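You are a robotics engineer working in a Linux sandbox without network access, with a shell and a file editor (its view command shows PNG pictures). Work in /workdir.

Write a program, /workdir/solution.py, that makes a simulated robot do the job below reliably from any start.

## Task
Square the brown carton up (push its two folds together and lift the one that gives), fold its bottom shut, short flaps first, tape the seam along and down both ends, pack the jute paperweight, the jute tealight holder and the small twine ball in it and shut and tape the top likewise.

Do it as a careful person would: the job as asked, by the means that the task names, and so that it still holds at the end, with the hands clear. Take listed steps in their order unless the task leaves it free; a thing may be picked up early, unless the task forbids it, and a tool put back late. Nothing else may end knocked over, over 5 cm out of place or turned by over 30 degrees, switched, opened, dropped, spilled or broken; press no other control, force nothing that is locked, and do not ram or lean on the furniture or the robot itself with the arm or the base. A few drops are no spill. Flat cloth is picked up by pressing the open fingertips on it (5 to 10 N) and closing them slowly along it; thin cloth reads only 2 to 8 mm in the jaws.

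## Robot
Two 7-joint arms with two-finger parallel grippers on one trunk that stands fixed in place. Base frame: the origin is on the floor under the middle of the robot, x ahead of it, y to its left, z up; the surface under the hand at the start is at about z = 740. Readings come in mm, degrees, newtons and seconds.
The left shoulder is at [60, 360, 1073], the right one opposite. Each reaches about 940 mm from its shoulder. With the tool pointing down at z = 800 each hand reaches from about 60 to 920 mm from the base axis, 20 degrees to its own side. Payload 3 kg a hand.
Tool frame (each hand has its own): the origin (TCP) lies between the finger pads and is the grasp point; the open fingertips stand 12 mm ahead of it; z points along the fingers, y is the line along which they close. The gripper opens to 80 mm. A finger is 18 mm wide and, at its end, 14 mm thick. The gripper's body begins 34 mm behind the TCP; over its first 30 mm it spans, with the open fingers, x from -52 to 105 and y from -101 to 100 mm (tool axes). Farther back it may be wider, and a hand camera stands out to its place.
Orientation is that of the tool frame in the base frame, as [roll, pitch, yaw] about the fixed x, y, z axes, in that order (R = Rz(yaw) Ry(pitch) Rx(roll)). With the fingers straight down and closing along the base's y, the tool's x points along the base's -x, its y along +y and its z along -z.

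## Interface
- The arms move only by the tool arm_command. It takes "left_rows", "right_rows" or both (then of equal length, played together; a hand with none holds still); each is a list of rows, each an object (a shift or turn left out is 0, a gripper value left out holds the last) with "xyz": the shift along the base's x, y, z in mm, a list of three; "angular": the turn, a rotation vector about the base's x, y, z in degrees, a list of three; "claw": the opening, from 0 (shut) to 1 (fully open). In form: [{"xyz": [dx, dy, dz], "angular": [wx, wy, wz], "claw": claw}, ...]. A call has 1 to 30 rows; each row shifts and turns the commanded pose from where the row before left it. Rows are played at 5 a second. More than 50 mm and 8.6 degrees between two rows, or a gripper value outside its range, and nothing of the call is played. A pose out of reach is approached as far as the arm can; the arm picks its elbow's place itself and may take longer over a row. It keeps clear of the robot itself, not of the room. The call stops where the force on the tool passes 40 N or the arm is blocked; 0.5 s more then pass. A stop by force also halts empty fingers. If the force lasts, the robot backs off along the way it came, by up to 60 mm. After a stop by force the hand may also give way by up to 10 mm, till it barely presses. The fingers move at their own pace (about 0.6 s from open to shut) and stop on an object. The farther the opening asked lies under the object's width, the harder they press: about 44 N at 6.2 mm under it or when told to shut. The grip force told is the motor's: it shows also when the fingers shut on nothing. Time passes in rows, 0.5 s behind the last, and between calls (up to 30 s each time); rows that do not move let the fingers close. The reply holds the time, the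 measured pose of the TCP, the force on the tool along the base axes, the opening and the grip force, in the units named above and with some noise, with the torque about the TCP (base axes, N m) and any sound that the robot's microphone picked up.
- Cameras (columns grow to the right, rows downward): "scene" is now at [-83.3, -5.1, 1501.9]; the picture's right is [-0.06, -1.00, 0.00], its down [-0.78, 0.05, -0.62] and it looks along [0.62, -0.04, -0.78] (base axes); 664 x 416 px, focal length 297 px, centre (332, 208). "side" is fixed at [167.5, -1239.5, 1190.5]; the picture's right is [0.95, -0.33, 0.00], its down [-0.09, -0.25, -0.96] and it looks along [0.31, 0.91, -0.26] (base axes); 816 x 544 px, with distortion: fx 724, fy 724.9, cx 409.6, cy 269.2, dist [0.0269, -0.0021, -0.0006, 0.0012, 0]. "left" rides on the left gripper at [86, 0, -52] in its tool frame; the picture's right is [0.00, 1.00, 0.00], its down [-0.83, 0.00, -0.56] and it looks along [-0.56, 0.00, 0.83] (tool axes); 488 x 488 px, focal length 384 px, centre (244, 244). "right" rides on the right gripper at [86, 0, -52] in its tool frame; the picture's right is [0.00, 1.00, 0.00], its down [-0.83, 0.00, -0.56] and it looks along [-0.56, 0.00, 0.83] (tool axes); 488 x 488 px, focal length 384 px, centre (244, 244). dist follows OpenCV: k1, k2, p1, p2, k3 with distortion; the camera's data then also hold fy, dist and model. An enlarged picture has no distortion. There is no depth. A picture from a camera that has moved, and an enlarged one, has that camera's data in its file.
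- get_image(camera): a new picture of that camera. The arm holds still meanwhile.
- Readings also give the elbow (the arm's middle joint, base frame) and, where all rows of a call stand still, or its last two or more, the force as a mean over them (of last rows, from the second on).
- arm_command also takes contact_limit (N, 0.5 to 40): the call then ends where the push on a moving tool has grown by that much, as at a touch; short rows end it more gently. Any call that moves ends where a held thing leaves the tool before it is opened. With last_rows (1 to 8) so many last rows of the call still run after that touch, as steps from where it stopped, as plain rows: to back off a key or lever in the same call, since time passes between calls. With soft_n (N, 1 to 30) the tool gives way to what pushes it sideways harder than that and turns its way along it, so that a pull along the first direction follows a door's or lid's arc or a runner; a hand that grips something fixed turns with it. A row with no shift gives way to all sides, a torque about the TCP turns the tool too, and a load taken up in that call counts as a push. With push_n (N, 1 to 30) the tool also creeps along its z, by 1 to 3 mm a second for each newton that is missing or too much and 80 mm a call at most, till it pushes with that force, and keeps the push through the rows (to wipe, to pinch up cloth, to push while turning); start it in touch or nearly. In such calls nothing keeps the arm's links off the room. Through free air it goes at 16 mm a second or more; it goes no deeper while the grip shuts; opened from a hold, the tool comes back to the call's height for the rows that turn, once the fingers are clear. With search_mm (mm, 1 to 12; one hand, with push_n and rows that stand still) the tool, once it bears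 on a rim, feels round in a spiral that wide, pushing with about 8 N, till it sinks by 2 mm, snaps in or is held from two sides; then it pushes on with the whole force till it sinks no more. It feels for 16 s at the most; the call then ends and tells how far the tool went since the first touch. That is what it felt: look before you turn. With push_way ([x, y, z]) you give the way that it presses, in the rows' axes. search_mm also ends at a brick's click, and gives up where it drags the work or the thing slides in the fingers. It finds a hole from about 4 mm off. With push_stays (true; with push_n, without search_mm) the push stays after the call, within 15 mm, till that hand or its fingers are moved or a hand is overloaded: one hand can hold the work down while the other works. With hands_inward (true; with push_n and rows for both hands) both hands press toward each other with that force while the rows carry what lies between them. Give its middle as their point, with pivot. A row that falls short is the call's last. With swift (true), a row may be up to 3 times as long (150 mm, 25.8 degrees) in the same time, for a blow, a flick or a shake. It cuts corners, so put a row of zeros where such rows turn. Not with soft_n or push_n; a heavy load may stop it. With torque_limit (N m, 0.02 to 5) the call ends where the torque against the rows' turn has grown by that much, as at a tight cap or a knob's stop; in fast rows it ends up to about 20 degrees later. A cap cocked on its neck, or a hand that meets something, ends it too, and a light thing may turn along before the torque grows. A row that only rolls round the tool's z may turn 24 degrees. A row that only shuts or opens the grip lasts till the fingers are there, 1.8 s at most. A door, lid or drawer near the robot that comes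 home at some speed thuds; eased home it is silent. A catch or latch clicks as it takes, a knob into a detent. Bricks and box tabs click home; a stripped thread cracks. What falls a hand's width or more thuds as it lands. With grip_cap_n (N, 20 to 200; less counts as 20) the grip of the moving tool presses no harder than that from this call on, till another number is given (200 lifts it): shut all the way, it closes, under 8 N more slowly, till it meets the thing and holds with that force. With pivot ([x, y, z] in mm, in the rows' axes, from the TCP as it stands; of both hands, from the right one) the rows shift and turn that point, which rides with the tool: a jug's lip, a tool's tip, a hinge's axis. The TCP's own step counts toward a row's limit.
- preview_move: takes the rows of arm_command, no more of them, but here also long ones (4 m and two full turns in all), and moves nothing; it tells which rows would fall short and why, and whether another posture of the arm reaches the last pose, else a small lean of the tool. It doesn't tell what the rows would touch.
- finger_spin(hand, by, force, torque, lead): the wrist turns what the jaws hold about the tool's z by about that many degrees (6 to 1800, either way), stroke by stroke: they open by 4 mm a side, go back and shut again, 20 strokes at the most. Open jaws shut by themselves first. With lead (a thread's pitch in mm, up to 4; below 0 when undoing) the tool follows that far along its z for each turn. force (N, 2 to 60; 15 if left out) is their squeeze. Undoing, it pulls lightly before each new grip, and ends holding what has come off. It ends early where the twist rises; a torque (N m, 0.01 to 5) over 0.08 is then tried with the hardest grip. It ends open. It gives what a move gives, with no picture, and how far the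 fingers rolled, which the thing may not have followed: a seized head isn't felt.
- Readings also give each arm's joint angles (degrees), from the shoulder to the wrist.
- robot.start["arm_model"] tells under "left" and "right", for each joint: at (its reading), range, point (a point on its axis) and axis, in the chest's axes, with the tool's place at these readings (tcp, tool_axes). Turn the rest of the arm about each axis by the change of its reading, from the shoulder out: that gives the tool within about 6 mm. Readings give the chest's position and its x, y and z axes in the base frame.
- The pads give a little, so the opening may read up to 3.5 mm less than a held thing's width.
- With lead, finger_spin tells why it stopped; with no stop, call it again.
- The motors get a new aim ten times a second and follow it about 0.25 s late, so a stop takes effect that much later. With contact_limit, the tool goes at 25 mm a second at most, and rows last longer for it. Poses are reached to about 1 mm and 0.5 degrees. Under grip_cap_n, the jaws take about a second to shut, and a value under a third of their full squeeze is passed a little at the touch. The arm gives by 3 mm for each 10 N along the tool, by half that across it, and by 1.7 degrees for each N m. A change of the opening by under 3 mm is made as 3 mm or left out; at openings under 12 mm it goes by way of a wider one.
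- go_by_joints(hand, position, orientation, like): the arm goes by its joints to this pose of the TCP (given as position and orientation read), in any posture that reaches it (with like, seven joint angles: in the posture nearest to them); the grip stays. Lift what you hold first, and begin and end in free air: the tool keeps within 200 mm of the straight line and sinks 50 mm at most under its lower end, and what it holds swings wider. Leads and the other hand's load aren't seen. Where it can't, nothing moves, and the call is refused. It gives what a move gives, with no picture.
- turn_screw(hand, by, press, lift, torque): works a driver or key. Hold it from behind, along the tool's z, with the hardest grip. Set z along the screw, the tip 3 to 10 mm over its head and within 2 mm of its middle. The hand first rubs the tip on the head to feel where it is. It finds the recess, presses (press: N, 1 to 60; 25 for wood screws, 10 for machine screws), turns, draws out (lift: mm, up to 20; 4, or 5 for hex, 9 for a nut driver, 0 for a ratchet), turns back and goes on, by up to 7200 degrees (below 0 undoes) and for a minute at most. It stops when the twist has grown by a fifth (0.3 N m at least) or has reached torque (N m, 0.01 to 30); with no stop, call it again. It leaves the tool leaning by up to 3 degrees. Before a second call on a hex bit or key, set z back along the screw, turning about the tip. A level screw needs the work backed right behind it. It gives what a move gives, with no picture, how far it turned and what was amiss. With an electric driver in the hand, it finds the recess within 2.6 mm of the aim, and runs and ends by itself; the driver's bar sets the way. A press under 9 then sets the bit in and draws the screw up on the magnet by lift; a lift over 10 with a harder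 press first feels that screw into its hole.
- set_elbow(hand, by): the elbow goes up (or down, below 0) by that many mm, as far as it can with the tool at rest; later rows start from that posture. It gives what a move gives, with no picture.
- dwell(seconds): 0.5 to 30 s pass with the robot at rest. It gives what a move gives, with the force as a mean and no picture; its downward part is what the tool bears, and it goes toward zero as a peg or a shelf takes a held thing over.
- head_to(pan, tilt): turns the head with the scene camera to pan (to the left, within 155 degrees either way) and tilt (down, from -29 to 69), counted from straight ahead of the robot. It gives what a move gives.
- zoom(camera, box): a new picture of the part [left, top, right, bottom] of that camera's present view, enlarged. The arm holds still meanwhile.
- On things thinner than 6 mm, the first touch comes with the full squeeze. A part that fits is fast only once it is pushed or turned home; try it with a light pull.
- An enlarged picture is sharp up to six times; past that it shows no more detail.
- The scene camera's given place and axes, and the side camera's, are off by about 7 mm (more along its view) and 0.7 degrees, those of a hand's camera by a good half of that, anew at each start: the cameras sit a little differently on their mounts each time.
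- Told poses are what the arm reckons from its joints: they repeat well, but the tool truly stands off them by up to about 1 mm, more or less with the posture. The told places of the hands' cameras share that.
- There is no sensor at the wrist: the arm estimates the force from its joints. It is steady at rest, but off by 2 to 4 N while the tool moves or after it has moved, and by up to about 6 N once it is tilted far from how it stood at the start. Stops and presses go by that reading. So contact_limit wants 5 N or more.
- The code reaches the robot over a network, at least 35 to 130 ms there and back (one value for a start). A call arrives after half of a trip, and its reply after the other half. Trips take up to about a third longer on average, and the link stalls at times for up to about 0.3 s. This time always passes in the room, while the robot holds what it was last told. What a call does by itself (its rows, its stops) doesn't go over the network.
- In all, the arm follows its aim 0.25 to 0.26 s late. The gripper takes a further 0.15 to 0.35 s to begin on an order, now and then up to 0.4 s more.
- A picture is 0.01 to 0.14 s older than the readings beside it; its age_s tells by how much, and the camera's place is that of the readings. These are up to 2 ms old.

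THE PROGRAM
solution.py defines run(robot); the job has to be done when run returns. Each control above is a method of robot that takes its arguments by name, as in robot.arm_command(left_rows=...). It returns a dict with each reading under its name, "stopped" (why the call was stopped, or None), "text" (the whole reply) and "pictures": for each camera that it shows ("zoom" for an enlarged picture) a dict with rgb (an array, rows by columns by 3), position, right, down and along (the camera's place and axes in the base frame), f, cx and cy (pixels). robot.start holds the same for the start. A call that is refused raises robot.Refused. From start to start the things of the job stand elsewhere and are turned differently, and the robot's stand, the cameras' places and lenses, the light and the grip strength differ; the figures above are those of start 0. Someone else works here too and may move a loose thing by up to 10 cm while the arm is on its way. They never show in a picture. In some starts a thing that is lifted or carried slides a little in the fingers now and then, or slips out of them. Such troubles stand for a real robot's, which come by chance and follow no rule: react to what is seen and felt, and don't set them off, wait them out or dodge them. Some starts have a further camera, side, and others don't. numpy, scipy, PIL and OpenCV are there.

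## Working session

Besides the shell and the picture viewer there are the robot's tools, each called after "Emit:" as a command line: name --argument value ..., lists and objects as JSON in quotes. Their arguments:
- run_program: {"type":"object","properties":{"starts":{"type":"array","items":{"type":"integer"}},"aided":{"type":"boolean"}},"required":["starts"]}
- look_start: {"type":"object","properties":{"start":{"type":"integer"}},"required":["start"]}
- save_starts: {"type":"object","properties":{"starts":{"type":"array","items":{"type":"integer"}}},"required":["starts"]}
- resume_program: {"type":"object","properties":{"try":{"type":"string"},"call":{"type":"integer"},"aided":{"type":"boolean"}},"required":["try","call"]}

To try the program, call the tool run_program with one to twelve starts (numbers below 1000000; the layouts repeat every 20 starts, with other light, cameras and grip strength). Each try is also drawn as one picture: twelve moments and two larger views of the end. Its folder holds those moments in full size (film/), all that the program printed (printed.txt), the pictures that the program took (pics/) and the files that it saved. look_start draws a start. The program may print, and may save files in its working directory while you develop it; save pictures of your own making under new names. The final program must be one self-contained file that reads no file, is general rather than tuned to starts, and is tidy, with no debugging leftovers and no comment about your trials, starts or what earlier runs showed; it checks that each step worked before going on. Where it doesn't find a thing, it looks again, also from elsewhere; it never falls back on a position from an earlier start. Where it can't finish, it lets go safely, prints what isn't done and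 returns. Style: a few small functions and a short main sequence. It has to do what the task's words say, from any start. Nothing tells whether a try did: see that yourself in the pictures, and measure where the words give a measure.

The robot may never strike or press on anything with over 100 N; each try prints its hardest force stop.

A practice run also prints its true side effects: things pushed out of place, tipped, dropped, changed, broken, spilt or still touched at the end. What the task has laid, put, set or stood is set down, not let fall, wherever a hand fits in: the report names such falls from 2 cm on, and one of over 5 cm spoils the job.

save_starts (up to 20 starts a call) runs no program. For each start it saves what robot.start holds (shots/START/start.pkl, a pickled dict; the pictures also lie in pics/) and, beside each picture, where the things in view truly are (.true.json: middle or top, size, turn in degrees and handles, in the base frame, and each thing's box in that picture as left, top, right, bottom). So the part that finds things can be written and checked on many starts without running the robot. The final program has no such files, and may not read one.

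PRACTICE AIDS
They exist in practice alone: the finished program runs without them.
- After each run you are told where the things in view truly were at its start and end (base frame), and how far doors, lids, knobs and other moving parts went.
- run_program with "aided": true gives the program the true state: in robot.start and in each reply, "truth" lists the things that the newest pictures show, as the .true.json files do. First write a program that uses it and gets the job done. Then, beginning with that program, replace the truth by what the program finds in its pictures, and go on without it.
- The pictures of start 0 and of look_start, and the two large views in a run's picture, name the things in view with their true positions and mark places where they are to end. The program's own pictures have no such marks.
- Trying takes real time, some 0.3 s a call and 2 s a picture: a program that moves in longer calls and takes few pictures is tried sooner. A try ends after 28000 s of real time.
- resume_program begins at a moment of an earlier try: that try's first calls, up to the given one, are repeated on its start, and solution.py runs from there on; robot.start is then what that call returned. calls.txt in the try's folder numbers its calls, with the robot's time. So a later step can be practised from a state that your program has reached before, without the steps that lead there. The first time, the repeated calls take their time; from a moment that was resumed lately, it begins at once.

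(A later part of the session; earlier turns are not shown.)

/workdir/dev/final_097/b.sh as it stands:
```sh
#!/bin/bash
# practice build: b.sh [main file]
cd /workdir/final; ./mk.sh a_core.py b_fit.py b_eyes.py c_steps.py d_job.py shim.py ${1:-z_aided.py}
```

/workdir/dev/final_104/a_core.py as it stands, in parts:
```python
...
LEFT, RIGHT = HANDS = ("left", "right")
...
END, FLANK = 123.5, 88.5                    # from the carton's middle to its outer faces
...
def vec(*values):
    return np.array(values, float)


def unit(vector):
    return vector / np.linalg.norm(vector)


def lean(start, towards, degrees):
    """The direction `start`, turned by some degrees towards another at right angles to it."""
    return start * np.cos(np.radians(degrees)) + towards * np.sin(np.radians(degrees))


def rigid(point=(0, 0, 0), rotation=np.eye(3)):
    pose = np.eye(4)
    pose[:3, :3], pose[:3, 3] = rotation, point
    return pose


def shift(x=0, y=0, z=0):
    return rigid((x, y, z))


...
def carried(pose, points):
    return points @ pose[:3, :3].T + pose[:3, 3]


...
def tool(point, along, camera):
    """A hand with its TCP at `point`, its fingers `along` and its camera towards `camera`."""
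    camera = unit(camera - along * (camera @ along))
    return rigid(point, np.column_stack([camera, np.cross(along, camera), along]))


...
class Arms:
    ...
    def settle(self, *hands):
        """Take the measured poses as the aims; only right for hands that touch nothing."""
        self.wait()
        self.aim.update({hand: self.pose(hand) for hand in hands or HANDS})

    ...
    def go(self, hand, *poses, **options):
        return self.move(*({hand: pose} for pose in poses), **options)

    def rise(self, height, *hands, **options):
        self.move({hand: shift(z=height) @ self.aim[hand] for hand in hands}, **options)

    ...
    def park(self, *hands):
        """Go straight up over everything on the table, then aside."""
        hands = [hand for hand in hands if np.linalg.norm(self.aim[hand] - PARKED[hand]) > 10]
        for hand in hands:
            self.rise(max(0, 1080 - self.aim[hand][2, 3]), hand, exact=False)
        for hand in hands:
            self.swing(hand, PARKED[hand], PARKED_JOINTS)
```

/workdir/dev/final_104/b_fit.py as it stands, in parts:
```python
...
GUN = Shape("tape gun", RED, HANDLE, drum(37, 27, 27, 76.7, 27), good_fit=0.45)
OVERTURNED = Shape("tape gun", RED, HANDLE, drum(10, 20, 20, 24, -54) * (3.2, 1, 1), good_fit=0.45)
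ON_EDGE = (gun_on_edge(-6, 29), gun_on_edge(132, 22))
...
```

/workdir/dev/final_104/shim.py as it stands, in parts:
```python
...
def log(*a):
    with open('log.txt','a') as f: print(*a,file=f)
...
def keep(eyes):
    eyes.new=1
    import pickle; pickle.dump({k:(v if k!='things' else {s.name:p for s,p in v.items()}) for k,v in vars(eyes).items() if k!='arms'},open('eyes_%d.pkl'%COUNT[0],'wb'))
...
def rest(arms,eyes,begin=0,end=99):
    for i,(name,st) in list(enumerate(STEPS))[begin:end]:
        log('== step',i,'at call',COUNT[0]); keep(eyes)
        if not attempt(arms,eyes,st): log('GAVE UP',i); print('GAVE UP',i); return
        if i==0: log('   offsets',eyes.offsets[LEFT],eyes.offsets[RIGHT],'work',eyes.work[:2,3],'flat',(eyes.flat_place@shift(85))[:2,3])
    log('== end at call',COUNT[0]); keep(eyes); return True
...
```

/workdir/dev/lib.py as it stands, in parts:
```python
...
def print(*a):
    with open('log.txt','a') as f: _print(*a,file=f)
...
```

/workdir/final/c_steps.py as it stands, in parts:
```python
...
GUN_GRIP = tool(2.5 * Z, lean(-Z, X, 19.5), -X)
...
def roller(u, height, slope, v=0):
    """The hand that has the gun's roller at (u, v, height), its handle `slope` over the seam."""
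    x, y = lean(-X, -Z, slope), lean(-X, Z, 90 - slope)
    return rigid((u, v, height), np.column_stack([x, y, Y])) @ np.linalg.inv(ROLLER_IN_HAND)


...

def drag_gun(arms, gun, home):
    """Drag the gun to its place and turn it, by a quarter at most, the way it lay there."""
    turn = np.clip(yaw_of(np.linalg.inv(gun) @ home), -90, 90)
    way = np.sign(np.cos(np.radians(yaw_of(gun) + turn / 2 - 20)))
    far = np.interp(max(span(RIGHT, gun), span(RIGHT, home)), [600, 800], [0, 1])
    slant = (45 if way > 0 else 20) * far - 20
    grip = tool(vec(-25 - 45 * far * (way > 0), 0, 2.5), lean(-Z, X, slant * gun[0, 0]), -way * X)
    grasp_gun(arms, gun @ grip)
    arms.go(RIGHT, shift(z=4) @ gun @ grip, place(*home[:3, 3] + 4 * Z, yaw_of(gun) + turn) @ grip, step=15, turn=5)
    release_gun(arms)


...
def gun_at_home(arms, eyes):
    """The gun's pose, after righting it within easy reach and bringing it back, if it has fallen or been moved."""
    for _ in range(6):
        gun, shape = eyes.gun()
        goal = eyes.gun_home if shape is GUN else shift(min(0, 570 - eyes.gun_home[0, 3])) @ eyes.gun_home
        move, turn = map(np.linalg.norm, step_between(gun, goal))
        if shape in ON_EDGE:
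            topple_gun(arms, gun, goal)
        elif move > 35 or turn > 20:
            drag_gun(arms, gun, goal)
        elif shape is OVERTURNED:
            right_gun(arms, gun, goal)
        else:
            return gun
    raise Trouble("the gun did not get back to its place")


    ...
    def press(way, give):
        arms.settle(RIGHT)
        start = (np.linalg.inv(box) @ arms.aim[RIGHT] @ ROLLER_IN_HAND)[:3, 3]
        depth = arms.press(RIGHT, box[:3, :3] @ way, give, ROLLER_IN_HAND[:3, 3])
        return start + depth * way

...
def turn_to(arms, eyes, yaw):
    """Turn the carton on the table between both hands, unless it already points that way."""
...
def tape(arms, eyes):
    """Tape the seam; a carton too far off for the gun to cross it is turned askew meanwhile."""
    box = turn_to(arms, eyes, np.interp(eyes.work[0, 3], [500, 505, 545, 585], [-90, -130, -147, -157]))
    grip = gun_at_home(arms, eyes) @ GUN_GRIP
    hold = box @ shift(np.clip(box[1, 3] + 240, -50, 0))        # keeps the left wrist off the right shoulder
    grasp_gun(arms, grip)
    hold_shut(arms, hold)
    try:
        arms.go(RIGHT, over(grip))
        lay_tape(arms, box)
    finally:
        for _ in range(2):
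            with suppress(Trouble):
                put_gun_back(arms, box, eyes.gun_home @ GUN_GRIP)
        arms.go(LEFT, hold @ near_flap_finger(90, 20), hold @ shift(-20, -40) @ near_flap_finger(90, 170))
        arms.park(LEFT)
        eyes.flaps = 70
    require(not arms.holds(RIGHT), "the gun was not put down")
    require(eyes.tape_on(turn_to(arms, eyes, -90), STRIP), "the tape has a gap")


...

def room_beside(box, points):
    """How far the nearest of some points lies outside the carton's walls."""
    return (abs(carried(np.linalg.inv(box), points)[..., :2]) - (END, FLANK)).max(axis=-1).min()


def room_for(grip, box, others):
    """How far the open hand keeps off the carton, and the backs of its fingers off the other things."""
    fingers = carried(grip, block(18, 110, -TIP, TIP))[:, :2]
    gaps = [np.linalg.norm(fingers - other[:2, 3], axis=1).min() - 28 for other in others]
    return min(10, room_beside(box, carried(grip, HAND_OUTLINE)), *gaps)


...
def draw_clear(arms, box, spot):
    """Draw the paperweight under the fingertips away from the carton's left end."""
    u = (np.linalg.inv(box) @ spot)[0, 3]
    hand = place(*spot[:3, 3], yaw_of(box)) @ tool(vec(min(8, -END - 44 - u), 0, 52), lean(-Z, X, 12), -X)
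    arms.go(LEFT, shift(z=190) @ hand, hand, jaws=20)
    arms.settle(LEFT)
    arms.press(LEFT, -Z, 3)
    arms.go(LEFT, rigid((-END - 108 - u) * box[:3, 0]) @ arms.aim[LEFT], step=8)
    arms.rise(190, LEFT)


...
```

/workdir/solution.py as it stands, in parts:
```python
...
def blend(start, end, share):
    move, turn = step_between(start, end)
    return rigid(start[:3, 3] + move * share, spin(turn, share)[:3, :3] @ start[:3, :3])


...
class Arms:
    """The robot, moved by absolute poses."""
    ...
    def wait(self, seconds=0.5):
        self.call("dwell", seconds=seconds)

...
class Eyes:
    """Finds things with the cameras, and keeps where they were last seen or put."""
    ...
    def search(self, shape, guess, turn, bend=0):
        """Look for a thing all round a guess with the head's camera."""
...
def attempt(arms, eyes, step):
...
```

```bash
cd /workdir; cat tools/ed.py; python3 - <<'E'
p='final/c_steps.py'; s=open(p).read()
def sub(a,b):
    global s
    assert s.count(a)==1,(s.count(a),a); s=s.replace(a,b)
# shared helpers move up
rb=s[s.index('def room_beside(box, points):'):s.index('def room_for(')]
sub(rb,'')
sub('def drag_gun(arms, gun, home):', rb+'''def draw_along(arms, hand, fingers, way):
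    """Press the fingertips on a thing from above and draw it over the table."""
    arms.go(hand, shift(z=200) @ fingers, jaws=12)
    arms.go(hand, fingers, contact_limit=10)
    arms.settle(hand)
    arms.press(hand, -Z, 3)
    arms.go(hand, rigid(way) @ arms.aim[hand], step=8)
    arms.rise(200, hand)


def draw_gun_clear(arms, box, gun, shape, home):
    """Draw the gun by the top of its roll to its place, from where the carton leaves no room for a grip."""
    top = carried(gun, {GUN: vec(77, 27, 31), OVERTURNED: vec(77, -20, 31)}.get(shape, vec(-10, 0, 82)))
    spot = carried(np.linalg.inv(box), top)[:2]
    away = unit(box[:3, :2] @ (spot - np.clip(spot, (-END, -FLANK), (END, FLANK))))
    arms.go(RIGHT, tool(vec(*top[:2] + 50 * away[:2], 1080), -Z, -Y), exact=False)
    draw_along(arms, RIGHT, tool(top + 24 * Z, lean(-Z, -away, 12), away), (home - gun)[:3, 3])
    arms.go(RIGHT, tool(arms.aim[RIGHT][:3, 3] + 60 * Z, -Z, -Y), exact=False)


def drag_gun(arms, gun, home):''')
sub('''    for _ in range(6):
        gun, shape = eyes.gun()''','''    for _ in range(7):
        gun, shape = eyes.gun()''')
sub('''        if shape in ON_EDGE:
            topple_gun''','''        if move > 35 and room_beside(eyes.carton, carried(gun, -25 * X)) < 120:
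            draw_gun_clear(arms, eyes.carton, gun, shape, goal)
        elif shape in ON_EDGE:
            topple_gun''')
sub('''    arms.go(LEFT, shift(z=190) @ hand, hand, jaws=20)
    arms.settle(LEFT)
    arms.press(LEFT, -Z, 3)
    arms.go(LEFT, rigid((-END - 108 - u) * box[:3, 0]) @ arms.aim[LEFT], step=8)
    arms.rise(190, LEFT)
''','''    draw_along(arms, LEFT, hand, (-END - 108 - u) * box[:3, 0])
''')
sub('''    box = turn_to(arms, eyes, np.interp(eyes.work[0, 3], [500, 505, 545, 585], [-90, -130, -147, -157]))
    grip = gun_at_home(arms, eyes) @ GUN_GRIP
    hold = box @ shift(np.clip(box[1, 3] + 240, -50, 0))        # keeps the left wrist off the right shoulder
''','''    grip = gun_at_home(arms, eyes) @ GUN_GRIP
    box = turn_to(arms, eyes, np.interp(eyes.work[0, 3], [500, 505, 545, 585], [-90, -130, -147, -157]))
    hold = box @ shift(np.clip(box[1, 3] + 240, -50, 0))        # keeps the left wrist off the right shoulder
    arms.park(LEFT)
''')
open(p,'w').write(s)
E
ls runs | grep -E "_start(1|21|41|61|81|101|141|201)$"; for d in runs/09*_start141 runs/0*_start101 runs/0*_start81; do ls $d | grep eyes | tr '\n' ' '; echo $d; done
```

```text
def sub(f,a,b,n=1):
    f='/workdir/final/'+f; s=open(f).read(); assert s.count(a)>=1,(f,a); open(f,'w').write(s.replace(a,b) if n==0 else s.replace(a,b,n))
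def between(f,a,b,new):
    f='/workdir/final/'+f; s=open(f).read(); i=s.index(a); j=s.index(b,i) if b else len(s); open(f,'w').write(s[:i]+new+s[j:])
028_start1
046_start1
047_start1
048_start1
049_start1
069_start1
071_start21
073_start41
078_start61
083_start81
088_start101
096_start141
097_start201
eyes_1.pkl eyes_116.pkl eyes_158.pkl eyes_173.pkl eyes_215.pkl eyes_299.pkl eyes_305.pkl eyes_340.pkl eyes_357.pkl eyes_362.pkl eyes_388.pkl eyes_393.pkl eyes_415.pkl eyes_457.pkl eyes_52.pkl eyes_543.pkl eyes_549.pkl runs/096_start141
eyes_1.pkl eyes_121.pkl eyes_147.pkl eyes_162.pkl eyes_204.pkl eyes_287.pkl eyes_293.pkl eyes_328.pkl eyes_347.pkl eyes_352.pkl eyes_374.pkl eyes_379.pkl eyes_402.pkl eyes_444.pkl eyes_52.pkl eyes_528.pkl eyes_534.pkl runs/088_start101
eyes_1.pkl eyes_121.pkl eyes_150.pkl eyes_165.pkl eyes_207.pkl eyes_290.pkl eyes_296.pkl eyes_331.pkl eyes_353.pkl eyes_358.pkl eyes_381.pkl eyes_386.pkl eyes_409.pkl eyes_451.pkl eyes_52.pkl eyes_535.pkl eyes_541.pkl runs/083_start81
```

```bash
cd /workdir; python3 - <<'E'
exec(open('tools/ed.py').read())
sub('c_steps.py','''    grip = gun_at_home(arms, eyes) @ GUN_GRIP
    box = turn_to(arms, eyes, np.interp(eyes.work[0, 3], [500, 505, 545, 585], [-90, -130, -147, -157]))
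    hold = box @ shift(np.clip(box[1, 3] + 240, -50, 0))        # keeps the left wrist off the right shoulder
    arms.park(LEFT)
''','''    gun_at_home(arms, eyes)                                     # fetching a fallen gun may nudge the carton
    box = turn_to(arms, eyes, np.interp(eyes.work[0, 3], [500, 505, 545, 585], [-90, -130, -147, -157]))
    grip = eyes.gun()[0] @ GUN_GRIP
    hold = box @ shift(np.clip(box[1, 3] + 240, -50, 0))        # keeps the left wrist off the right shoulder
''')
E
cat > final/z_exp3.py <<'E'


def run(robot):
    arms=Arms(robot); eyes=Eyes(arms)
    rs=np.random.default_rng(int(np.sum(robot.start['pictures']['scene']['rgb'],dtype=np.int64)))
    if not rest(arms,eyes,0,5): return
    for k in range(7):
        share=rs.uniform(0.25,1.15); inward=eyes.work[0,3]>500 or k%2==1
        log('DROP practice',k,round(share,2),'in' if inward else 'old')
        def drop(arms,box):
            inwards = np.interp(box[0, 3], [440, 500, 520], [130, 60, 110])
            w=shift(inwards,-230)@box@roller(0,110,62) if inward else box@roller(230,120,60)
            arms.go(RIGHT,*([blend(arms.aim[RIGHT],w,share)] if share<1 else [w,blend(w,box@roller(60,85,80,10),share-1)]),exact=False)
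            with suppress(Trouble): arms.grip(60,RIGHT)
            arms.wait(2); raise ZeroDivisionError
        globals()['lay_tape']=drop
        def once(arms,eyes):
            with suppress(ZeroDivisionError): tape(arms,eyes)
        if not attempt(arms,eyes,once): log('GAVE UP'); return
        keep(eyes)
        if not attempt(arms,eyes,gun_at_home): log('GAVE UP'); return
    log('== end')
E
cat > tools/drops.py <<'E'
import sys,re,glob
for d in sorted(glob.glob('/workdir/runs/'+sys.argv[1]+'_*')):
    T=open(d+'/log.txt').read()
    if 'DROP' not in T: T='DROP practice -\n'+T
    L=T[T.index('DROP'):].split('\n'); seen=None; o='-- '+d[14:]+' '+''.join(re.findall(r'work \[[^\]]*\]',T)); go=False
    for i,l in enumerate(L):
        if l.startswith('DROP'): o+='\n'+l[14:]+':'; go='-' not in l
        m=re.match(r'(\d+) (drop|topple_gun|right_gun|drag_gun|draw_gun_clear):\d+ arm R(\[[^\]]*\]).* w([\d.]+)',l)
        if m and m[2]=='drop' and float(m[4])>40 and go: o+=' c'+m[1]+' let go '+m[3]; go=False
        elif m and m[2]!='drop' and m[2]!=seen: o+=' '+m[2].replace('_gun','')
        if m: seen=m[2]
        if 'fit tape gun' in l and 'err [' in l and float(l.split()[3])>.45 and not go and not 'fit tape' in L[i-1] and not 'fit tape' in L[i+1]: o+=' '+re.sub(r'\s+',' ',re.search(r'\[[^\]]*\]',l)[0].replace('.',''))[:-3].replace('[ ','[')+']'; seen=None
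        if l.startswith('TROUBLE'): o+=' T:'+l[12:30]
        if l.startswith('GAVE'): o+=' GAVE UP'
    print(re.sub(r'( T:.{18})\1+',r'\1*',o)[:1600])
E
final/b.sh z_exp3.py
```

```text
(no output)
```

Emit:
run_program --starts '[161,162,163,164,165,166,167,169,170,171,172,177]' --aided true

```text
start 161: the program ran to its end; ended at 1316 s after 787 calls; force stops 2, the hardest at 40 N; side effects: none; picture: runs/106_start161/film.png
truly, at the start (base frame, mm): brown carton middle [420.0, -90.0, 742.0], turned -90.0 degrees; jute paperweight middle [431.0, 269.0, 765.0], turned -32.0 degrees; brown carton inside top [375.0, -90.0, 828.0], turned -90.0 degrees; jute tealight holder middle [378.0, 184.0, 769.0], turned -32.0 degrees; small twine ball middle [483.0, 354.0, 770.0], turned -32.0 degrees; project board middle [431.0, 269.0, 744.0], turned -32.0 degrees; carton leaflet middle [715.0, -145.0, 873.0], turned -90.0 degrees; brown carton back top flap middle [514.0, -260.0, 752.0], turned to 0.0 degrees (shut 90.0, open 0.0); brown carton front top flap middle [514.0, -90.0, 742.0], turned to 0.0 degrees (shut 90.0, open 0.0); brown carton left top flap middle [510.0, -55.0, 749.0], turned to 0.0 degrees (shut 90.0, open 0.0); brown carton back wall middle [420.0, -260.0, 752.0], turned to 178.0 degrees (shut 90.0, open 0.0); brown carton left wall middle [420.0, -55.0, 749.0], turned to 2.0 degrees (shut 90.0, open 0.0); brown carton back bottom flap middle [326.0, -260.0, 752.0], turned to 0.0 degrees (shut 90.0, open 0.0); brown carton front bottom flap middle [326.0, -90.0, 742.0], turned to 0.0 degrees (shut 90.0, open 0.0); brown carton left bottom flap middle [330.0, -55.0, 749.0], turned to 0.0 degrees (shut 90.0,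 open 0.0); red tape gun middle [450.0, -479.0, 769.0], turned 0.0 degrees
truly, at the end (base frame, mm): brown carton middle [362.0, -198.0, 876.0], turned -70.0 degrees; jute paperweight middle [431.0, 269.0, 765.0], turned -32.0 degrees; brown carton inside top [443.0, -169.0, 921.0], turned -70.0 degrees; jute tealight holder middle [378.0, 184.0, 769.0], turned -32.0 degrees; small twine ball middle [483.0, 354.0, 770.0], turned -32.0 degrees; red tape gun middle [306.0, -362.0, 783.0], turned 0.0 degrees; brown carton right wall middle [485.0, -282.0, 876.0], turned to 90.6 degrees (shut 90.0, open 0.0); brown carton right bottom flap middle [469.0, -242.0, 925.0], turned to 88.0 degrees (shut 90.0, open 0.0); lining kit tray middle [560.0, 758.0, 758.0], turned -90.0 degrees; brown carton front bottom flap middle [394.0, -186.0, 953.0], turned to 53.1 degrees (shut 90.0, open 0.0)
truly, parts that move: brown carton back top flap turns from 90 (shut) to 0 (open) degrees: 0 at the start, 0 to 2.2 on the way, 1.3 at the end; brown carton front top flap turns from 90 (shut) to 0 (open) degrees: 0 at the start, 0 to 2.6 on the way, 0.6 at the end; brown carton left top flap turns from 90 (shut) to 0 (open) degrees: 0 at the start, 0 to 0 on the way, 0 at the end; brown carton back wall turns from 90 (shut) to 0 (open) degrees: 178 at the start, 50.6 to 178 on the way, 89.4 at the end; brown carton left wall turns from 90 (shut) to 0 (open) degrees: 2 at the start, 2 to 129.4 on the way, 90.6 at the end; brown carton back bottom flap turns from 90 (shut) to 0 (open) degrees: 0 at the start, -0.1 to 89.2 on the way, 52.1 at the end; brown carton front bottom flap turns from 90 (shut) to 0 (open) degrees: 0 at the start, -1.9 to 90.3 on the way, 53.1 at the end; brown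 carton left bottom flap turns from 90 (shut) to 0 (open) degrees: 0 at the start, -3.5 to 123.7 on the way, 87.9 at the end
Trouble: the arm was stopped (stopped in row 3 (right hand): the force on the tool passed its limit at 40 N (the readings are from after the stop); the commanded pose is now the measured one).
Trouble: the right hand fell short.
Trouble: the right hand fell short.
Trouble: the right hand fell short.
Trouble: the right hand fell short.
Trouble: the right hand fell short.

start 162: the program ran to its end; ended at 1228 s after 694 calls; force stops 2, the hardest at 40 N; side effects: none; picture: runs/106_start162/film.png
truly, at the start (base frame, mm): jute paperweight middle [472.0, 290.0, 765.0], turned -45.0 degrees; brown carton inside top [366.0, -34.0, 828.0], turned -104.0 degrees; jute tealight holder middle [401.0, 219.0, 769.0], turned -45.0 degrees; small twine ball middle [542.0, 361.0, 770.0], turned -45.0 degrees; carton leaflet middle [683.0, -96.0, 873.0], turned -89.0 degrees; project board middle [472.0, 290.0, 744.0], turned -45.0 degrees; brown carton front top flap middle [500.0, -68.0, 742.0], turned to 0.0 degrees (shut 90.0, open 0.0); brown carton left top flap middle [505.0, -33.0, 749.0], turned to 0.0 degrees (shut 90.0, open 0.0); brown carton back top flap middle [459.0, -233.0, 752.0], turned to 0.0 degrees (shut 90.0, open 0.0); brown carton right top flap middle [447.0, -266.0, 745.0], turned to -0.0 degrees (shut 90.0, open 0.0); red tape gun middle [478.0, -407.0, 769.0], turned -7.0 degrees; brown carton left wall middle [418.0, -11.0, 749.0], turned to 2.0 degrees (shut 90.0, open 0.0); brown carton back wall middle [368.0, -210.0, 752.0], turned to 178.0 degrees (shut 90.0, open 0.0); brown carton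 right wall middle [359.0, -244.0, 745.0], turned to 2.0 degrees (shut 90.0, open 0.0)
truly, at the end (base frame, mm): brown carton middle [278.0, -128.0, 876.0], turned -100.0 degrees; jute paperweight middle [472.0, 290.0, 765.0], turned -45.0 degrees; brown carton inside top [363.0, -144.0, 921.0], turned -100.0 degrees; jute tealight holder middle [401.0, 219.0, 769.0], turned -45.0 degrees; small twine ball middle [542.0, 361.0, 770.0], turned -45.0 degrees; red tape gun middle [437.0, -462.0, 769.0], turned -114.0 degrees; brown carton right wall middle [341.0, -267.0, 876.0], turned to 87.7 degrees (shut 90.0, open 0.0); brown carton right bottom flap middle [350.0, -225.0, 924.0], turned to 88.9 degrees (shut 90.0, open 0.0); brown carton right top flap middle [341.0, -266.0, 787.0], turned to 1.4 degrees (shut 90.0, open 0.0); lining kit tray middle [560.0, 808.0, 758.0], turned -90.0 degrees
truly, parts that move: brown carton front top flap turns from 90 (shut) to 0 (open) degrees: 0 at the start, -1.5 to 3.6 on the way, -0.5 at the end; brown carton left top flap turns from 90 (shut) to 0 (open) degrees: 0 at the start, 0 to 0 on the way, 0 at the end; brown carton back top flap turns from 90 (shut) to 0 (open) degrees: 0 at the start, 0 to 6.2 on the way, 1 at the end; brown carton right top flap turns from 90 (shut) to 0 (open) degrees: -0 at the start, -0 to 2.1 on the way, 1.4 at the end; brown carton left wall turns from 90 (shut) to 0 (open) degrees: 2 at the start, 2 to 128.2 on the way, 87.7 at the end; brown carton back wall turns from 90 (shut) to 0 (open) degrees: 178 at the start, 51.8 to 178 on the way, 92.3 at the end; brown carton right wall turns from 90 (shut) to 0 (open) degrees: 2 at the start, 2 to 128.2 on the way, 87.7 at the end; brown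 carton left bottom flap turns from 90 (shut) to 0 (open) degrees: 0 at the start, -3 to 123.7 on the way, 88.9 at the end
Trouble: the arm was stopped (stopped in row 2 (right hand): the force on the tool passed its limit at 40 N (the readings are from after the stop); the commanded pose is now the measured one).
Trouble: the arm was stopped (stopped in row 2 (right hand): the force on the tool passed its limit at 40 N (the readings are from after the stop); the commanded pose is now the measured one).
Trouble: the hand met the gun.
Trouble: the hand met the gun.
Trouble: the hand met the gun.
Trouble: the hand met the gun.
Trouble: the hand met the gun.

start 163: the program ran to its end; ended at 2246 s after 1252 calls; force stops 2, the hardest at 40 N; side effects: none; picture: runs/106_start163/film.png
truly, at the start (base frame, mm): jute paperweight middle [505.0, 95.0, 765.0], turned -153.0 degrees; brown carton inside top [425.0, -240.0, 828.0], turned -90.0 degrees; jute tealight holder middle [459.0, 184.0, 769.0], turned -153.0 degrees; small twine ball middle [551.0, 6.0, 770.0], turned -153.0 degrees; project board middle [505.0, 95.0, 744.0], turned -153.0 degrees; brown carton back wall middle [470.0, -410.0, 752.0], turned to 178.0 degrees (shut 90.0, open 0.0); brown carton back top flap middle [564.0, -410.0, 752.0], turned to 0.0 degrees (shut 90.0, open 0.0); brown carton right wall middle [470.0, -445.0, 745.0], turned to 2.0 degrees (shut 90.0, open 0.0); brown carton back bottom flap middle [376.0, -410.0, 752.0], turned to 0.0 degrees (shut 90.0, open 0.0); brown carton right top flap middle [560.0, -445.0, 745.0], turned to -0.0 degrees (shut 90.0, open 0.0); brown carton right bottom flap middle [380.0, -445.0, 745.0], turned to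 -0.0 degrees (shut 90.0, open 0.0); brown carton left wall middle [470.0, -205.0, 749.0], turned to 2.0 degrees (shut 90.0, open 0.0); brown carton front top flap middle [564.0, -240.0, 742.0], turned to 0.0 degrees (shut 90.0, open 0.0); brown carton front bottom flap middle [376.0, -240.0, 742.0], turned to 0.0 degrees (shut 90.0, open 0.0); brown carton left top flap middle [560.0, -205.0, 749.0], turned to 0.0 degrees (shut 90.0, open 0.0); brown carton left bottom flap middle [380.0, -205.0, 749.0], turned to 0.0 degrees (shut 90.0, open 0.0)
truly, at the end (base frame, mm): brown carton middle [322.0, -159.0, 876.0], turned -86.0 degrees; jute paperweight middle [505.0, 95.0, 765.0], turned -153.0 degrees; brown carton inside top [408.0, -153.0, 921.0], turned -86.0 degrees; jute tealight holder middle [459.0, 184.0, 769.0], turned -153.0 degrees; small twine ball middle [551.0, 6.0, 770.0], turned -153.0 degrees; red tape gun middle [497.0, -631.0, 769.0], turned 1.0 degrees; brown carton right wall middle [416.0, -276.0, 876.0], turned to 89.3 degrees (shut 90.0, open 0.0); brown carton right bottom flap middle [414.0, -233.0, 925.0], turned to 87.8 degrees (shut 90.0, open 0.0); lining kit tray middle [610.0, 608.0, 758.0], turned -90.0 degrees; brown carton right top flap middle [416.0, -275.0, 787.0], turned to 1.3 degrees (shut 90.0, open 0.0)
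truly, parts that move: brown carton back wall turns from 90 (shut) to 0 (open) degrees: 178 at the start, 49.4 to 178 on the way, 90.7 at the end; brown carton back top flap turns from 90 (shut) to 0 (open) degrees: 0 at the start, 0 to 2.3 on the way, 2 at the end; brown carton right wall turns from 90 (shut) to 0 (open) degrees: 2 at the start, 2 to 130.6 on the way, 89.3 at the end; brown carton back bottom flap turns from 90 (shut) to 0 (open) degrees: 0 at the start, 0 to 88.1 on the way, 49.2 at the end; brown carton right top flap turns from 90 (shut) to 0 (open) degrees: -0 at the start, -0 to 1.9 on the way, 1.3 at the end; brown carton right bottom flap turns from 90 (shut) to 0 (open) degrees: -0 at the start, -0 to 128.4 on the way, 87.8 at the end; brown carton left wall turns from 90 (shut) to 0 (open) degrees: 2 at the start, 2 to 130.6 on the way, 89.3 at the end; brown carton front top flap turns from 90 (shut) to 0 (open) degrees: 0 at the start, -0.1 to 1.4 on the way, 0.6 at the end
Trouble: the arm was stopped (stopped in row 10 (right hand): the held thing left the tool; the commanded pose is now the measured one).
Trouble: the arm was stopped (stopped in row 8 (right hand): the force on the tool passed its limit at 40 N (the readings are from after the stop); the commanded pose is now the measured one).
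Trouble: the arm was stopped (stopped in row 9 (right hand): the force on the tool passed its limit at 40 N (the readings are from after the stop); the commanded pose is now the measured one).

start 164: the program ran to its end; ended at 1723 s after 1039 calls; force stops 2, the hardest at 40 N; side effects: none; picture: runs/106_start164/film.png
truly, at the start (base frame, mm): brown carton middle [570.0, -190.0, 742.0], turned -90.0 degrees; jute paperweight middle [720.0, 152.0, 765.0], turned 34.0 degrees; brown carton inside top [525.0, -190.0, 828.0], turned -90.0 degrees; jute tealight holder middle [776.0, 69.0, 769.0], turned 34.0 degrees; small twine ball middle [664.0, 235.0, 770.0], turned 34.0 degrees; brown carton front bottom flap middle [476.0, -190.0, 742.0], turned to 0.0 degrees (shut 90.0, open 0.0); brown carton left bottom flap middle [480.0, -155.0, 749.0], turned to 0.0 degrees (shut 90.0, open 0.0); brown carton left wall middle [570.0, -155.0, 749.0], turned to 2.0 degrees (shut 90.0, open 0.0); brown carton back bottom flap middle [476.0, -360.0, 752.0], turned to 0.0 degrees (shut 90.0, open 0.0); brown carton back wall middle [570.0, -360.0, 752.0], turned to 178.0 degrees (shut 90.0, open 0.0); brown carton right bottom flap middle [480.0, -395.0, 745.0], turned to -0.0 degrees (shut 90.0, open 0.0); brown carton right wall middle [570.0, -395.0, 745.0], turned to 2.0 degrees (shut 90.0, open 0.0); brown carton front top flap middle [664.0, -190.0, 742.0], turned to 0.0 degrees (shut 90.0, open 0.0); brown carton left top flap middle [660.0, -155.0, 749.0], turned to 0.0 degrees (shut 90.0, open 0.0); brown carton back top flap middle [664.0, -360.0, 752.0], turned to 0.0 degrees (shut 90.0, open 0.0); brown carton right top flap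 middle [660.0, -395.0, 745.0], turned to -0.0 degrees (shut 90.0, open 0.0)
truly, at the end (base frame, mm): brown carton middle [371.0, -192.0, 872.0], turned -89.0 degrees; jute paperweight middle [720.0, 152.0, 765.0], turned 34.0 degrees; brown carton inside top [457.0, -191.0, 919.0], turned -89.0 degrees; jute tealight holder middle [776.0, 69.0, 769.0], turned 34.0 degrees; small twine ball middle [664.0, 235.0, 770.0], turned 34.0 degrees; brown carton right wall middle [460.0, -313.0, 874.0], turned to 90.0 degrees (shut 90.0, open 0.0); brown carton right bottom flap middle [458.0, -270.0, 923.0], turned to 87.6 degrees (shut 90.0, open 0.0); red tape gun middle [431.0, -373.0, 787.0], turned 2.0 degrees; brown carton right top flap middle [461.0, -313.0, 785.0], turned to -0.3 degrees (shut 90.0, open 0.0); brown carton front bottom flap middle [404.0, -192.0, 950.0], turned to 52.6 degrees (shut 90.0, open 0.0)
truly, parts that move: brown carton front bottom flap turns from 90 (shut) to 0 (open) degrees: 0 at the start, 0 to 90.3 on the way, 52.6 at the end; brown carton left bottom flap turns from 90 (shut) to 0 (open) degrees: 0 at the start, -4.3 to 124.3 on the way, 87.4 at the end; brown carton left wall turns from 90 (shut) to 0 (open) degrees: 2 at the start, 2 to 125.1 on the way, 90 at the end; brown carton back bottom flap turns from 90 (shut) to 0 (open) degrees: 0 at the start, -1.3 to 86.6 on the way, 50.4 at the end; brown carton back wall turns from 90 (shut) to 0 (open) degrees: 178 at the start, 54.9 to 178 on the way, 90 at the end; brown carton right bottom flap turns from 90 (shut) to 0 (open) degrees: -0 at the start, -0 to 123.8 on the way, 87.6 at the end; brown carton right wall turns from 90 (shut) to 0 (open) degrees: 2 at the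 start, 2 to 125.1 on the way, 90 at the end; brown carton front top flap turns from 90 (shut) to 0 (open) degrees: 0 at the start, -2.6 to 0.8 on the way, -1.6 at the end
Trouble: the tape gun could not be made out.
Trouble: the tape gun could not be made out.
Trouble: the tape gun could not be made out.
Trouble: the tape gun could not be made out.
Trouble: the tape gun could not be made out.

start 165: the program ran to its end; ended at 1944 s after 1100 calls; force stops 0; side effects: none; picture: runs/106_start165/film.png
truly, at the start (base frame, mm): brown carton middle [637.0, -209.0, 742.0], turned -89.0 degrees; jute paperweight middle [703.0, 113.0, 765.0], turned -158.0 degrees; brown carton inside top [592.0, -210.0, 828.0], turned -89.0 degrees; jute tealight holder middle [666.0, 206.0, 769.0], turned -158.0 degrees; small twine ball middle [741.0, 21.0, 770.0], turned -158.0 degrees; brown carton back bottom flap middle [546.0, -381.0, 752.0], turned to 0.0 degrees (shut 90.0, open 0.0); brown carton back wall middle [640.0, -379.0, 752.0], turned to 178.0 degrees (shut 90.0, open 0.0); brown carton front bottom flap middle [543.0, -211.0, 742.0], turned to 0.0 degrees (shut 90.0, open 0.0); brown carton left bottom flap middle [546.0, -176.0, 749.0], turned to 0.0 degrees (shut 90.0, open 0.0); brown carton left wall middle [636.0, -174.0, 749.0], turned to 2.0 degrees (shut 90.0, open 0.0); brown carton back top flap middle [733.0, -377.0, 752.0], turned to 0.0 degrees (shut 90.0, open 0.0); project board middle [703.0, 113.0, 744.0], turned -158.0 degrees; brown carton front top flap middle [730.0, -208.0, 742.0], turned to 0.0 degrees (shut 90.0, open 0.0); brown carton left top flap middle [726.0, -173.0, 749.0], turned to 0.0 degrees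 (shut 90.0, open 0.0)
truly, at the end (base frame, mm): brown carton middle [544.0, -117.0, 876.0], turned -158.0 degrees; jute paperweight middle [704.0, 114.0, 765.0], turned -158.0 degrees; brown carton inside top [577.0, -197.0, 921.0], turned -158.0 degrees; jute tealight holder middle [666.0, 206.0, 769.0], turned -158.0 degrees; small twine ball middle [741.0, 21.0, 770.0], turned -158.0 degrees; brown carton right wall middle [463.0, -244.0, 876.0], turned to 89.2 degrees (shut 90.0, open 0.0); brown carton right bottom flap middle [503.0, -228.0, 925.0], turned to 87.8 degrees (shut 90.0, open 0.0); brown carton back bottom flap middle [596.0, -249.0, 956.0], turned to 48.3 degrees (shut 90.0, open 0.0)
truly, parts that move: brown carton back bottom flap turns from 90 (shut) to 0 (open) degrees: 0 at the start, -1.2 to 83.9 on the way, 48.3 at the end; brown carton back wall turns from 90 (shut) to 0 (open) degrees: 178 at the start, 47.1 to 178 on the way, 90.8 at the end; brown carton front bottom flap turns from 90 (shut) to 0 (open) degrees: 0 at the start, 0 to 90.3 on the way, 53.1 at the end; brown carton left bottom flap turns from 90 (shut) to 0 (open) degrees: 0 at the start, -3.4 to 122.2 on the way, 88 at the end; brown carton left wall turns from 90 (shut) to 0 (open) degrees: 2 at the start, 2 to 132.9 on the way, 89.2 at the end; brown carton back top flap turns from 90 (shut) to 0 (open) degrees: 0 at the start, -0.5 to 4.3 on the way, 1.4 at the end; brown carton front top flap turns from 90 (shut) to 0 (open) degrees: 0 at the start, 0 to 1.5 on the way, 0.7 at the end; brown carton left top flap turns from 90 (shut) to 0 (open) degrees: 0 at the start, -0.1 to 1 on the way, 0.9 at the end
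Trouble: the arm was stopped (stopped in row 8 (right hand): the held thing left the tool; the commanded pose is now the measured one).
Trouble: the arm was stopped (stopped in row 4 (right hand): the held thing left the tool; the commanded pose is now the measured one).
Trouble: the right hand fell short.
Trouble: the right hand fell short.
Trouble: the right hand fell short.
Trouble: the right hand fell short.
Trouble: the right hand fell short.

start 166: the program ran to its end; ended at 1646 s after 947 calls; force stops 4, the hardest at 55 N; side effects: tape gun on the floor; picture: runs/106_start166/film.png
truly, at the start (base frame, mm): brown carton middle [405.0, -196.0, 742.0], turned -67.0 degrees; jute paperweight middle [419.0, 121.0, 765.0], turned -8.0 degrees; brown carton inside top [364.0, -213.0, 828.0], turned -67.0 degrees; jute tealight holder middle [405.0, 22.0, 769.0], turned -8.0 degrees; small twine ball middle [432.0, 220.0, 770.0], turned -8.0 degrees; brown carton back top flap middle [559.0, -314.0, 752.0], turned to 0.0 degrees (shut 90.0, open 0.0); brown carton back wall middle [473.0, -352.0, 752.0], turned to 178.0 degrees (shut 90.0, open 0.0); brown carton right top flap middle [569.0, -348.0, 745.0], turned to -0.0 degrees (shut 90.0, open 0.0); brown carton right wall middle [487.0, -384.0, 745.0], turned to 2.0 degrees (shut 90.0, open 0.0); project board middle [419.0, 121.0, 744.0], turned -8.0 degrees; brown carton back bottom flap middle [387.0, -389.0, 752.0], turned to 0.0 degrees (shut 90.0, open 0.0); brown carton right bottom flap middle [404.0, -420.0, 745.0], turned to -0.0 degrees (shut 90.0, open 0.0); red tape gun middle [512.0, -570.0, 769.0], turned 11.0 degrees; brown carton left top flap middle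 [474.0, -128.0, 749.0], turned to 0.0 degrees (shut 90.0, open 0.0); brown carton front top flap middle [491.0, -158.0, 742.0], turned to 0.0 degrees (shut 90.0, open 0.0); brown carton left wall middle [391.0, -163.0, 749.0], turned to 2.0 degrees (shut 90.0, open 0.0)
truly, at the end (base frame, mm): brown carton middle [308.0, -260.0, 876.0], turned -90.0 degrees; jute paperweight middle [419.0, 121.0, 765.0], turned -8.0 degrees; brown carton inside top [394.0, -261.0, 921.0], turned -90.0 degrees; jute tealight holder middle [435.0, 19.0, 769.0], turned -7.0 degrees; small twine ball middle [432.0, 220.0, 770.0], turned -8.0 degrees; brown carton right wall middle [394.0, -380.0, 876.0], turned to 91.6 degrees (shut 90.0, open 0.0); brown carton right bottom flap middle [392.0, -337.0, 924.0], turned to 88.8 degrees (shut 90.0, open 0.0); brown carton front bottom flap middle [342.0, -261.0, 953.0], turned to 53.2 degrees (shut 90.0, open 0.0); brown carton right top flap middle [393.0, -380.0, 787.0], turned to 0.9 degrees (shut 90.0, open 0.0); brown carton back bottom flap middle [448.0, -256.0, 955.0], turned to 50.7 degrees (shut 90.0, open 0.0); brown carton back wall middle [481.0, -257.0, 876.0], turned to 88.4 degrees (shut 90.0, open 0.0); lining kit tray middle [610.0, 658.0, 758.0], turned -90.0 degrees
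truly, parts that move: brown carton back top flap turns from 90 (shut) to 0 (open) degrees: 0 at the start, 0 to 1.3 on the way, 1.3 at the end; brown carton back wall turns from 90 (shut) to 0 (open) degrees: 178 at the start, 49.8 to 178 on the way, 88.4 at the end; brown carton right top flap turns from 90 (shut) to 0 (open) degrees: -0 at the start, -0 to 1 on the way, 0.9 at the end; brown carton right wall turns from 90 (shut) to 0 (open) degrees: 2 at the start, 2 to 130.2 on the way, 91.6 at the end; brown carton back bottom flap turns from 90 (shut) to 0 (open) degrees: 0 at the start, -0.2 to 87 on the way, 50.7 at the end; brown carton right bottom flap turns from 90 (shut) to 0 (open) degrees: -0 at the start, -0.1 to 125.4 on the way, 88.8 at the end; brown carton left top flap turns from 90 (shut) to 0 (open) degrees: 0 at the start, 0 to 0 on the way, 0 at the end; brown carton front top flap turns from 90 (shut) to 0 (open) degrees: 0 at the start, 0 to 1.4 on the way, 0.3 at the end
Trouble: the arm was stopped (stopped in row 12 (right hand): the force on the tool passed its limit at 55 N (the readings are from after the stop); the commanded pose is now the measured one).
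Trouble: the arm was stopped (stopped in row 2 (right hand): the force on the tool passed its limit at 40 N (the readings are from after the stop); the commanded pose is now the measured one).
Trouble: the arm was stopped (stopped in row 10 (right hand): the held thing left the tool; the commanded pose is now the measured one).
Trouble: the arm was stopped (stopped in row 18 (right hand): the force on the tool passed its limit at 48 N (the readings are from after the stop); the commanded pose is now the measured one).
Trouble: the tape gun was not found.
Trouble: the tape gun was not found.
Trouble: the tape gun was not found.
Trouble: the tape gun was not found.
Trouble: the tape gun was not found.

start 167: the program ran to its end; ended at 1811 s after 1027 calls; force stops 3, the hardest at 40 N; side effects: none; picture: runs/106_start167/film.png
truly, at the start (base frame, mm): jute paperweight middle [566.0, 148.0, 765.0], turned 98.0 degrees; brown carton inside top [425.0, -140.0, 828.0], turned -90.0 degrees; jute tealight holder middle [665.0, 163.0, 769.0], turned 98.0 degrees; small twine ball middle [467.0, 134.0, 770.0], turned 98.0 degrees; project board middle [566.0, 148.0, 744.0], turned 98.0 degrees; brown carton back wall middle [470.0, -310.0, 752.0], turned to 178.0 degrees (shut 90.0, open 0.0); brown carton back top flap middle [564.0, -310.0, 752.0], turned to 0.0 degrees (shut 90.0, open 0.0); brown carton right wall middle [470.0, -345.0, 745.0], turned to 2.0 degrees (shut 90.0, open 0.0); brown carton back bottom flap middle [376.0, -310.0, 752.0], turned to 0.0 degrees (shut 90.0, open 0.0); brown carton right top flap middle [560.0, -345.0, 745.0], turned to -0.0 degrees (shut 90.0, open 0.0); brown carton right bottom flap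 middle [380.0, -345.0, 745.0], turned to -0.0 degrees (shut 90.0, open 0.0); brown carton left wall middle [470.0, -105.0, 749.0], turned to 2.0 degrees (shut 90.0, open 0.0); brown carton front top flap middle [564.0, -140.0, 742.0], turned to 0.0 degrees (shut 90.0, open 0.0); brown carton front bottom flap middle [376.0, -140.0, 742.0], turned to 0.0 degrees (shut 90.0, open 0.0); brown carton left top flap middle [560.0, -105.0, 749.0], turned to 0.0 degrees (shut 90.0, open 0.0); brown carton left bottom flap middle [380.0, -105.0, 749.0], turned to 0.0 degrees (shut 90.0, open 0.0)
truly, at the end (base frame, mm): brown carton middle [318.0, -156.0, 876.0], turned -90.0 degrees; jute paperweight middle [566.0, 148.0, 765.0], turned 98.0 degrees; brown carton inside top [405.0, -157.0, 921.0], turned -90.0 degrees; jute tealight holder middle [665.0, 163.0, 769.0], turned 98.0 degrees; small twine ball middle [467.0, 134.0, 770.0], turned 98.0 degrees; red tape gun middle [498.0, -532.0, 769.0], turned 0.0 degrees; brown carton right wall middle [404.0, -279.0, 876.0], turned to 89.8 degrees (shut 90.0, open 0.0); brown carton right bottom flap middle [405.0, -236.0, 925.0], turned to 87.5 degrees (shut 90.0, open 0.0); brown carton right top flap middle [404.0, -278.0, 787.0], turned to 1.4 degrees (shut 90.0, open 0.0); brown carton back bottom flap middle [458.0, -158.0, 954.0], turned to 51.6 degrees (shut 90.0, open 0.0); brown carton front bottom flap middle [353.0, -157.0, 953.0], turned to 53.1 degrees (shut 90.0, open 0.0); brown carton back wall middle [492.0, -158.0, 876.0], turned to 90.2 degrees (shut 90.0, open 0.0); lining kit tray middle [610.0, 708.0, 758.0], turned -90.0 degrees; brown carton back top flap middle [491.0, -158.0, 783.0], turned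 to 1.4 degrees (shut 90.0, open 0.0)
truly, parts that move: brown carton back wall turns from 90 (shut) to 0 (open) degrees: 178 at the start, 50 to 178 on the way, 90.2 at the end; brown carton back top flap turns from 90 (shut) to 0 (open) degrees: 0 at the start, 0 to 1.8 on the way, 1.4 at the end; brown carton right wall turns from 90 (shut) to 0 (open) degrees: 2 at the start, 2 to 130 on the way, 89.8 at the end; brown carton back bottom flap turns from 90 (shut) to 0 (open) degrees: 0 at the start, -0.1 to 88.7 on the way, 51.6 at the end; brown carton right top flap turns from 90 (shut) to 0 (open) degrees: -0 at the start, -0 to 1.5 on the way, 1.4 at the end; brown carton right bottom flap turns from 90 (shut) to 0 (open) degrees: -0 at the start, -0 to 125.5 on the way, 87.5 at the end; brown carton left wall turns from 90 (shut) to 0 (open) degrees: 2 at the start, 2 to 130 on the way, 89.8 at the end; brown carton front top flap turns from 90 (shut) to 0 (open) degrees: 0 at the start, 0 to 1.3 on the way, 0.4 at the end
Trouble: the arm was stopped (stopped in row 13 (right hand): the force on the tool passed its limit at 40 N (the readings are from after the stop); the commanded pose is now the measured one).

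start 169: the program ran to its end; ended at 1051 s after 610 calls; force stops 0; side effects: none; picture: runs/106_start169/film.png
truly, at the start (base frame, mm): brown carton middle [547.0, -174.0, 742.0], turned -72.0 degrees; jute paperweight middle [628.0, 199.0, 765.0], turned -84.0 degrees; brown carton inside top [504.0, -188.0, 828.0], turned -72.0 degrees; jute tealight holder middle [528.0, 188.0, 769.0], turned -84.0 degrees; small twine ball middle [727.0, 209.0, 770.0], turned -84.0 degrees; project board middle [628.0, 199.0, 744.0], turned -84.0 degrees; brown carton back bottom flap middle [511.0, -365.0, 752.0], turned to 0.0 degrees (shut 90.0, open 0.0); brown carton back wall middle [600.0, -335.0, 752.0], turned to 178.0 degrees (shut 90.0, open 0.0); brown carton front bottom flap middle [458.0, -203.0, 742.0], turned to 0.0 degrees (shut 90.0, open 0.0); brown carton left bottom flap middle [450.0, -169.0, 749.0], turned to 0.0 degrees (shut 90.0, open 0.0); brown carton left wall middle [536.0, -141.0, 749.0], turned to 2.0 degrees (shut 90.0, open 0.0); brown carton right bottom flap middle [525.0, -397.0, 745.0], turned to -0.0 degrees (shut 90.0, open 0.0); brown carton right wall middle [611.0, -369.0, 745.0], turned to 2.0 degrees (shut 90.0, open 0.0); brown carton back top flap middle [689.0, -306.0, 752.0], turned to 0.0 degrees (shut 90.0, open 0.0); brown carton front top flap middle [636.0, -145.0, 742.0], turned to 0.0 degrees (shut 90.0, open 0.0); brown carton left top flap middle [621.0, -113.0, 749.0], turned to 0.0 degrees (shut 90.0, open 0.0)
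truly, at the end (base frame, mm): brown carton middle [419.0, -207.0, 872.0], turned -91.0 degrees; jute paperweight middle [628.0, 199.0, 765.0], turned -84.0 degrees; brown carton inside top [505.0, -208.0, 919.0], turned -91.0 degrees; jute tealight holder middle [528.0, 188.0, 769.0], turned -84.0 degrees; small twine ball middle [727.0, 209.0, 770.0], turned -84.0 degrees; brown carton right wall middle [504.0, -331.0, 874.0], turned to 89.5 degrees (shut 90.0, open 0.0); brown carton right bottom flap middle [504.0, -288.0, 923.0], turned to 87.6 degrees (shut 90.0, open 0.0); brown carton front bottom flap middle [452.0, -208.0, 950.0], turned to 53.1 degrees (shut 90.0, open 0.0); brown carton right top flap middle [506.0, -331.0, 785.0], turned to -0.2 degrees (shut 90.0, open 0.0)
truly, parts that move: brown carton back bottom flap turns from 90 (shut) to 0 (open) degrees: 0 at the start, -1.4 to 86.1 on the way, 49.9 at the end; brown carton back wall turns from 90 (shut) to 0 (open) degrees: 178 at the start, 49.7 to 178 on the way, 90.5 at the end; brown carton front bottom flap turns from 90 (shut) to 0 (open) degrees: 0 at the start, 0 to 90.3 on the way, 53.1 at the end; brown carton left bottom flap turns from 90 (shut) to 0 (open) degrees: 0 at the start, -4 to 127.7 on the way, 87.8 at the end; brown carton left wall turns from 90 (shut) to 0 (open) degrees: 2 at the start, 2 to 130.3 on the way, 89.5 at the end; brown carton right bottom flap turns from 90 (shut) to 0 (open) degrees: -0 at the start, -0.2 to 121.8 on the way, 87.6 at the end; brown carton right wall turns from 90 (shut) to 0 (open) degrees: 2 at the start, 2 to 130.3 on the way, 89.5 at the end; brown carton back top flap turns from 90 (shut) to 0 (open) degrees: 0 at the start, -0.4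 to 1.5 on the way, 1.2 at the end
Trouble: the arm was stopped (stopped in row 7 (right hand): the held thing left the tool; the commanded pose is now the measured one).
Trouble: the tape gun was not found.
Trouble: the tape gun was not found.
Trouble: the tape gun was not found.
Trouble: the tape gun was not found.

start 170: the program ran to its end; ended at 1270 s after 720 calls; force stops 1, the hardest at 40 N; side effects: tape gun on the floor; picture: runs/106_start170/film.png
truly, at the start (base frame, mm): brown carton middle [678.0, -224.0, 742.0], turned -71.0 degrees; jute paperweight middle [644.0, 161.0, 765.0], turned -171.0 degrees; brown carton inside top [636.0, -238.0, 828.0], turned -71.0 degrees; jute tealight holder middle [628.0, 260.0, 769.0], turned -171.0 degrees; small twine ball middle [660.0, 63.0, 770.0], turned -171.0 degrees; project board middle [644.0, 161.0, 744.0], turned -171.0 degrees; brown carton back bottom flap middle [643.0, -415.0, 752.0], turned to 0.0 degrees (shut 90.0, open 0.0); brown carton front bottom flap middle [589.0, -254.0, 742.0], turned to 0.0 degrees (shut 90.0, open 0.0); brown carton left bottom flap middle [582.0, -219.0, 749.0], turned to 0.0 degrees (shut 90.0, open 0.0); brown carton right bottom flap middle [658.0, -447.0, 745.0], turned to -0.0 degrees (shut 90.0, open 0.0); brown carton back wall middle [732.0, -385.0, 752.0], turned to 178.0 degrees (shut 90.0, open 0.0); brown carton left wall middle [667.0, -191.0, 749.0], turned to 2.0 degrees (shut 90.0, open 0.0); red tape gun middle [702.0, -570.0, 769.0], turned -10.0 degrees; brown carton back top flap middle [821.0, -355.0, 752.0], turned to 0.0 degrees (shut 90.0, open 0.0); brown carton front top flap middle [767.0, -194.0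, 742.0], turned to 0.0 degrees (shut 90.0, open 0.0); brown carton left top flap middle [752.0, -162.0, 749.0], turned to 0.0 degrees (shut 90.0, open 0.0)
truly, at the end (base frame, mm): brown carton middle [480.0, -114.0, 876.0], turned -146.0 degrees; jute paperweight middle [644.0, 161.0, 765.0], turned -171.0 degrees; brown carton inside top [528.0, -186.0, 921.0], turned -146.0 degrees; jute tealight holder middle [628.0, 260.0, 769.0], turned -171.0 degrees; small twine ball middle [660.0, 63.0, 770.0], turned -171.0 degrees; brown carton right wall middle [426.0, -255.0, 876.0], turned to 89.4 degrees (shut 90.0, open 0.0); brown carton right bottom flap middle [462.0, -231.0, 925.0], turned to 87.7 degrees (shut 90.0, open 0.0); brown carton back bottom flap middle [557.0, -232.0, 955.0], turned to 49.5 degrees (shut 90.0, open 0.0)
truly, parts that move: brown carton back bottom flap turns from 90 (shut) to 0 (open) degrees: 0 at the start, -1.5 to 86 on the way, 49.5 at the end; brown carton front bottom flap turns from 90 (shut) to 0 (open) degrees: 0 at the start, 0 to 90.3 on the way, 53.1 at the end; brown carton left bottom flap turns from 90 (shut) to 0 (open) degrees: 0 at the start, -3.4 to 124.9 on the way, 87.9 at the end; brown carton right bottom flap turns from 90 (shut) to 0 (open) degrees: -0 at the start, -0.2 to 120.6 on the way, 87.7 at the end; brown carton back wall turns from 90 (shut) to 0 (open) degrees: 178 at the start, 49.3 to 178 on the way, 90.6 at the end; brown carton left wall turns from 90 (shut) to 0 (open) degrees: 2 at the start, 2 to 130.7 on the way, 89.4 at the end; brown carton back top flap turns from 90 (shut) to 0 (open) degrees: 0 at the start, -0.4 to 1.6 on the way, 0.9 at the end; brown carton front top flap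 turns from 90 (shut) to 0 (open) degrees: 0 at the start, -0.2 to 0.7 on the way, 0.6 at the end
Trouble: the tape gun was not found.
Trouble: the tape gun was not found.
Trouble: the tape gun was not found.
Trouble: the tape gun was not found.
Trouble: the tape gun was not found.

start 171: the program ran to its end; ended at 1282 s after 737 calls; force stops 0; side effects: none; picture: runs/106_start171/film.png
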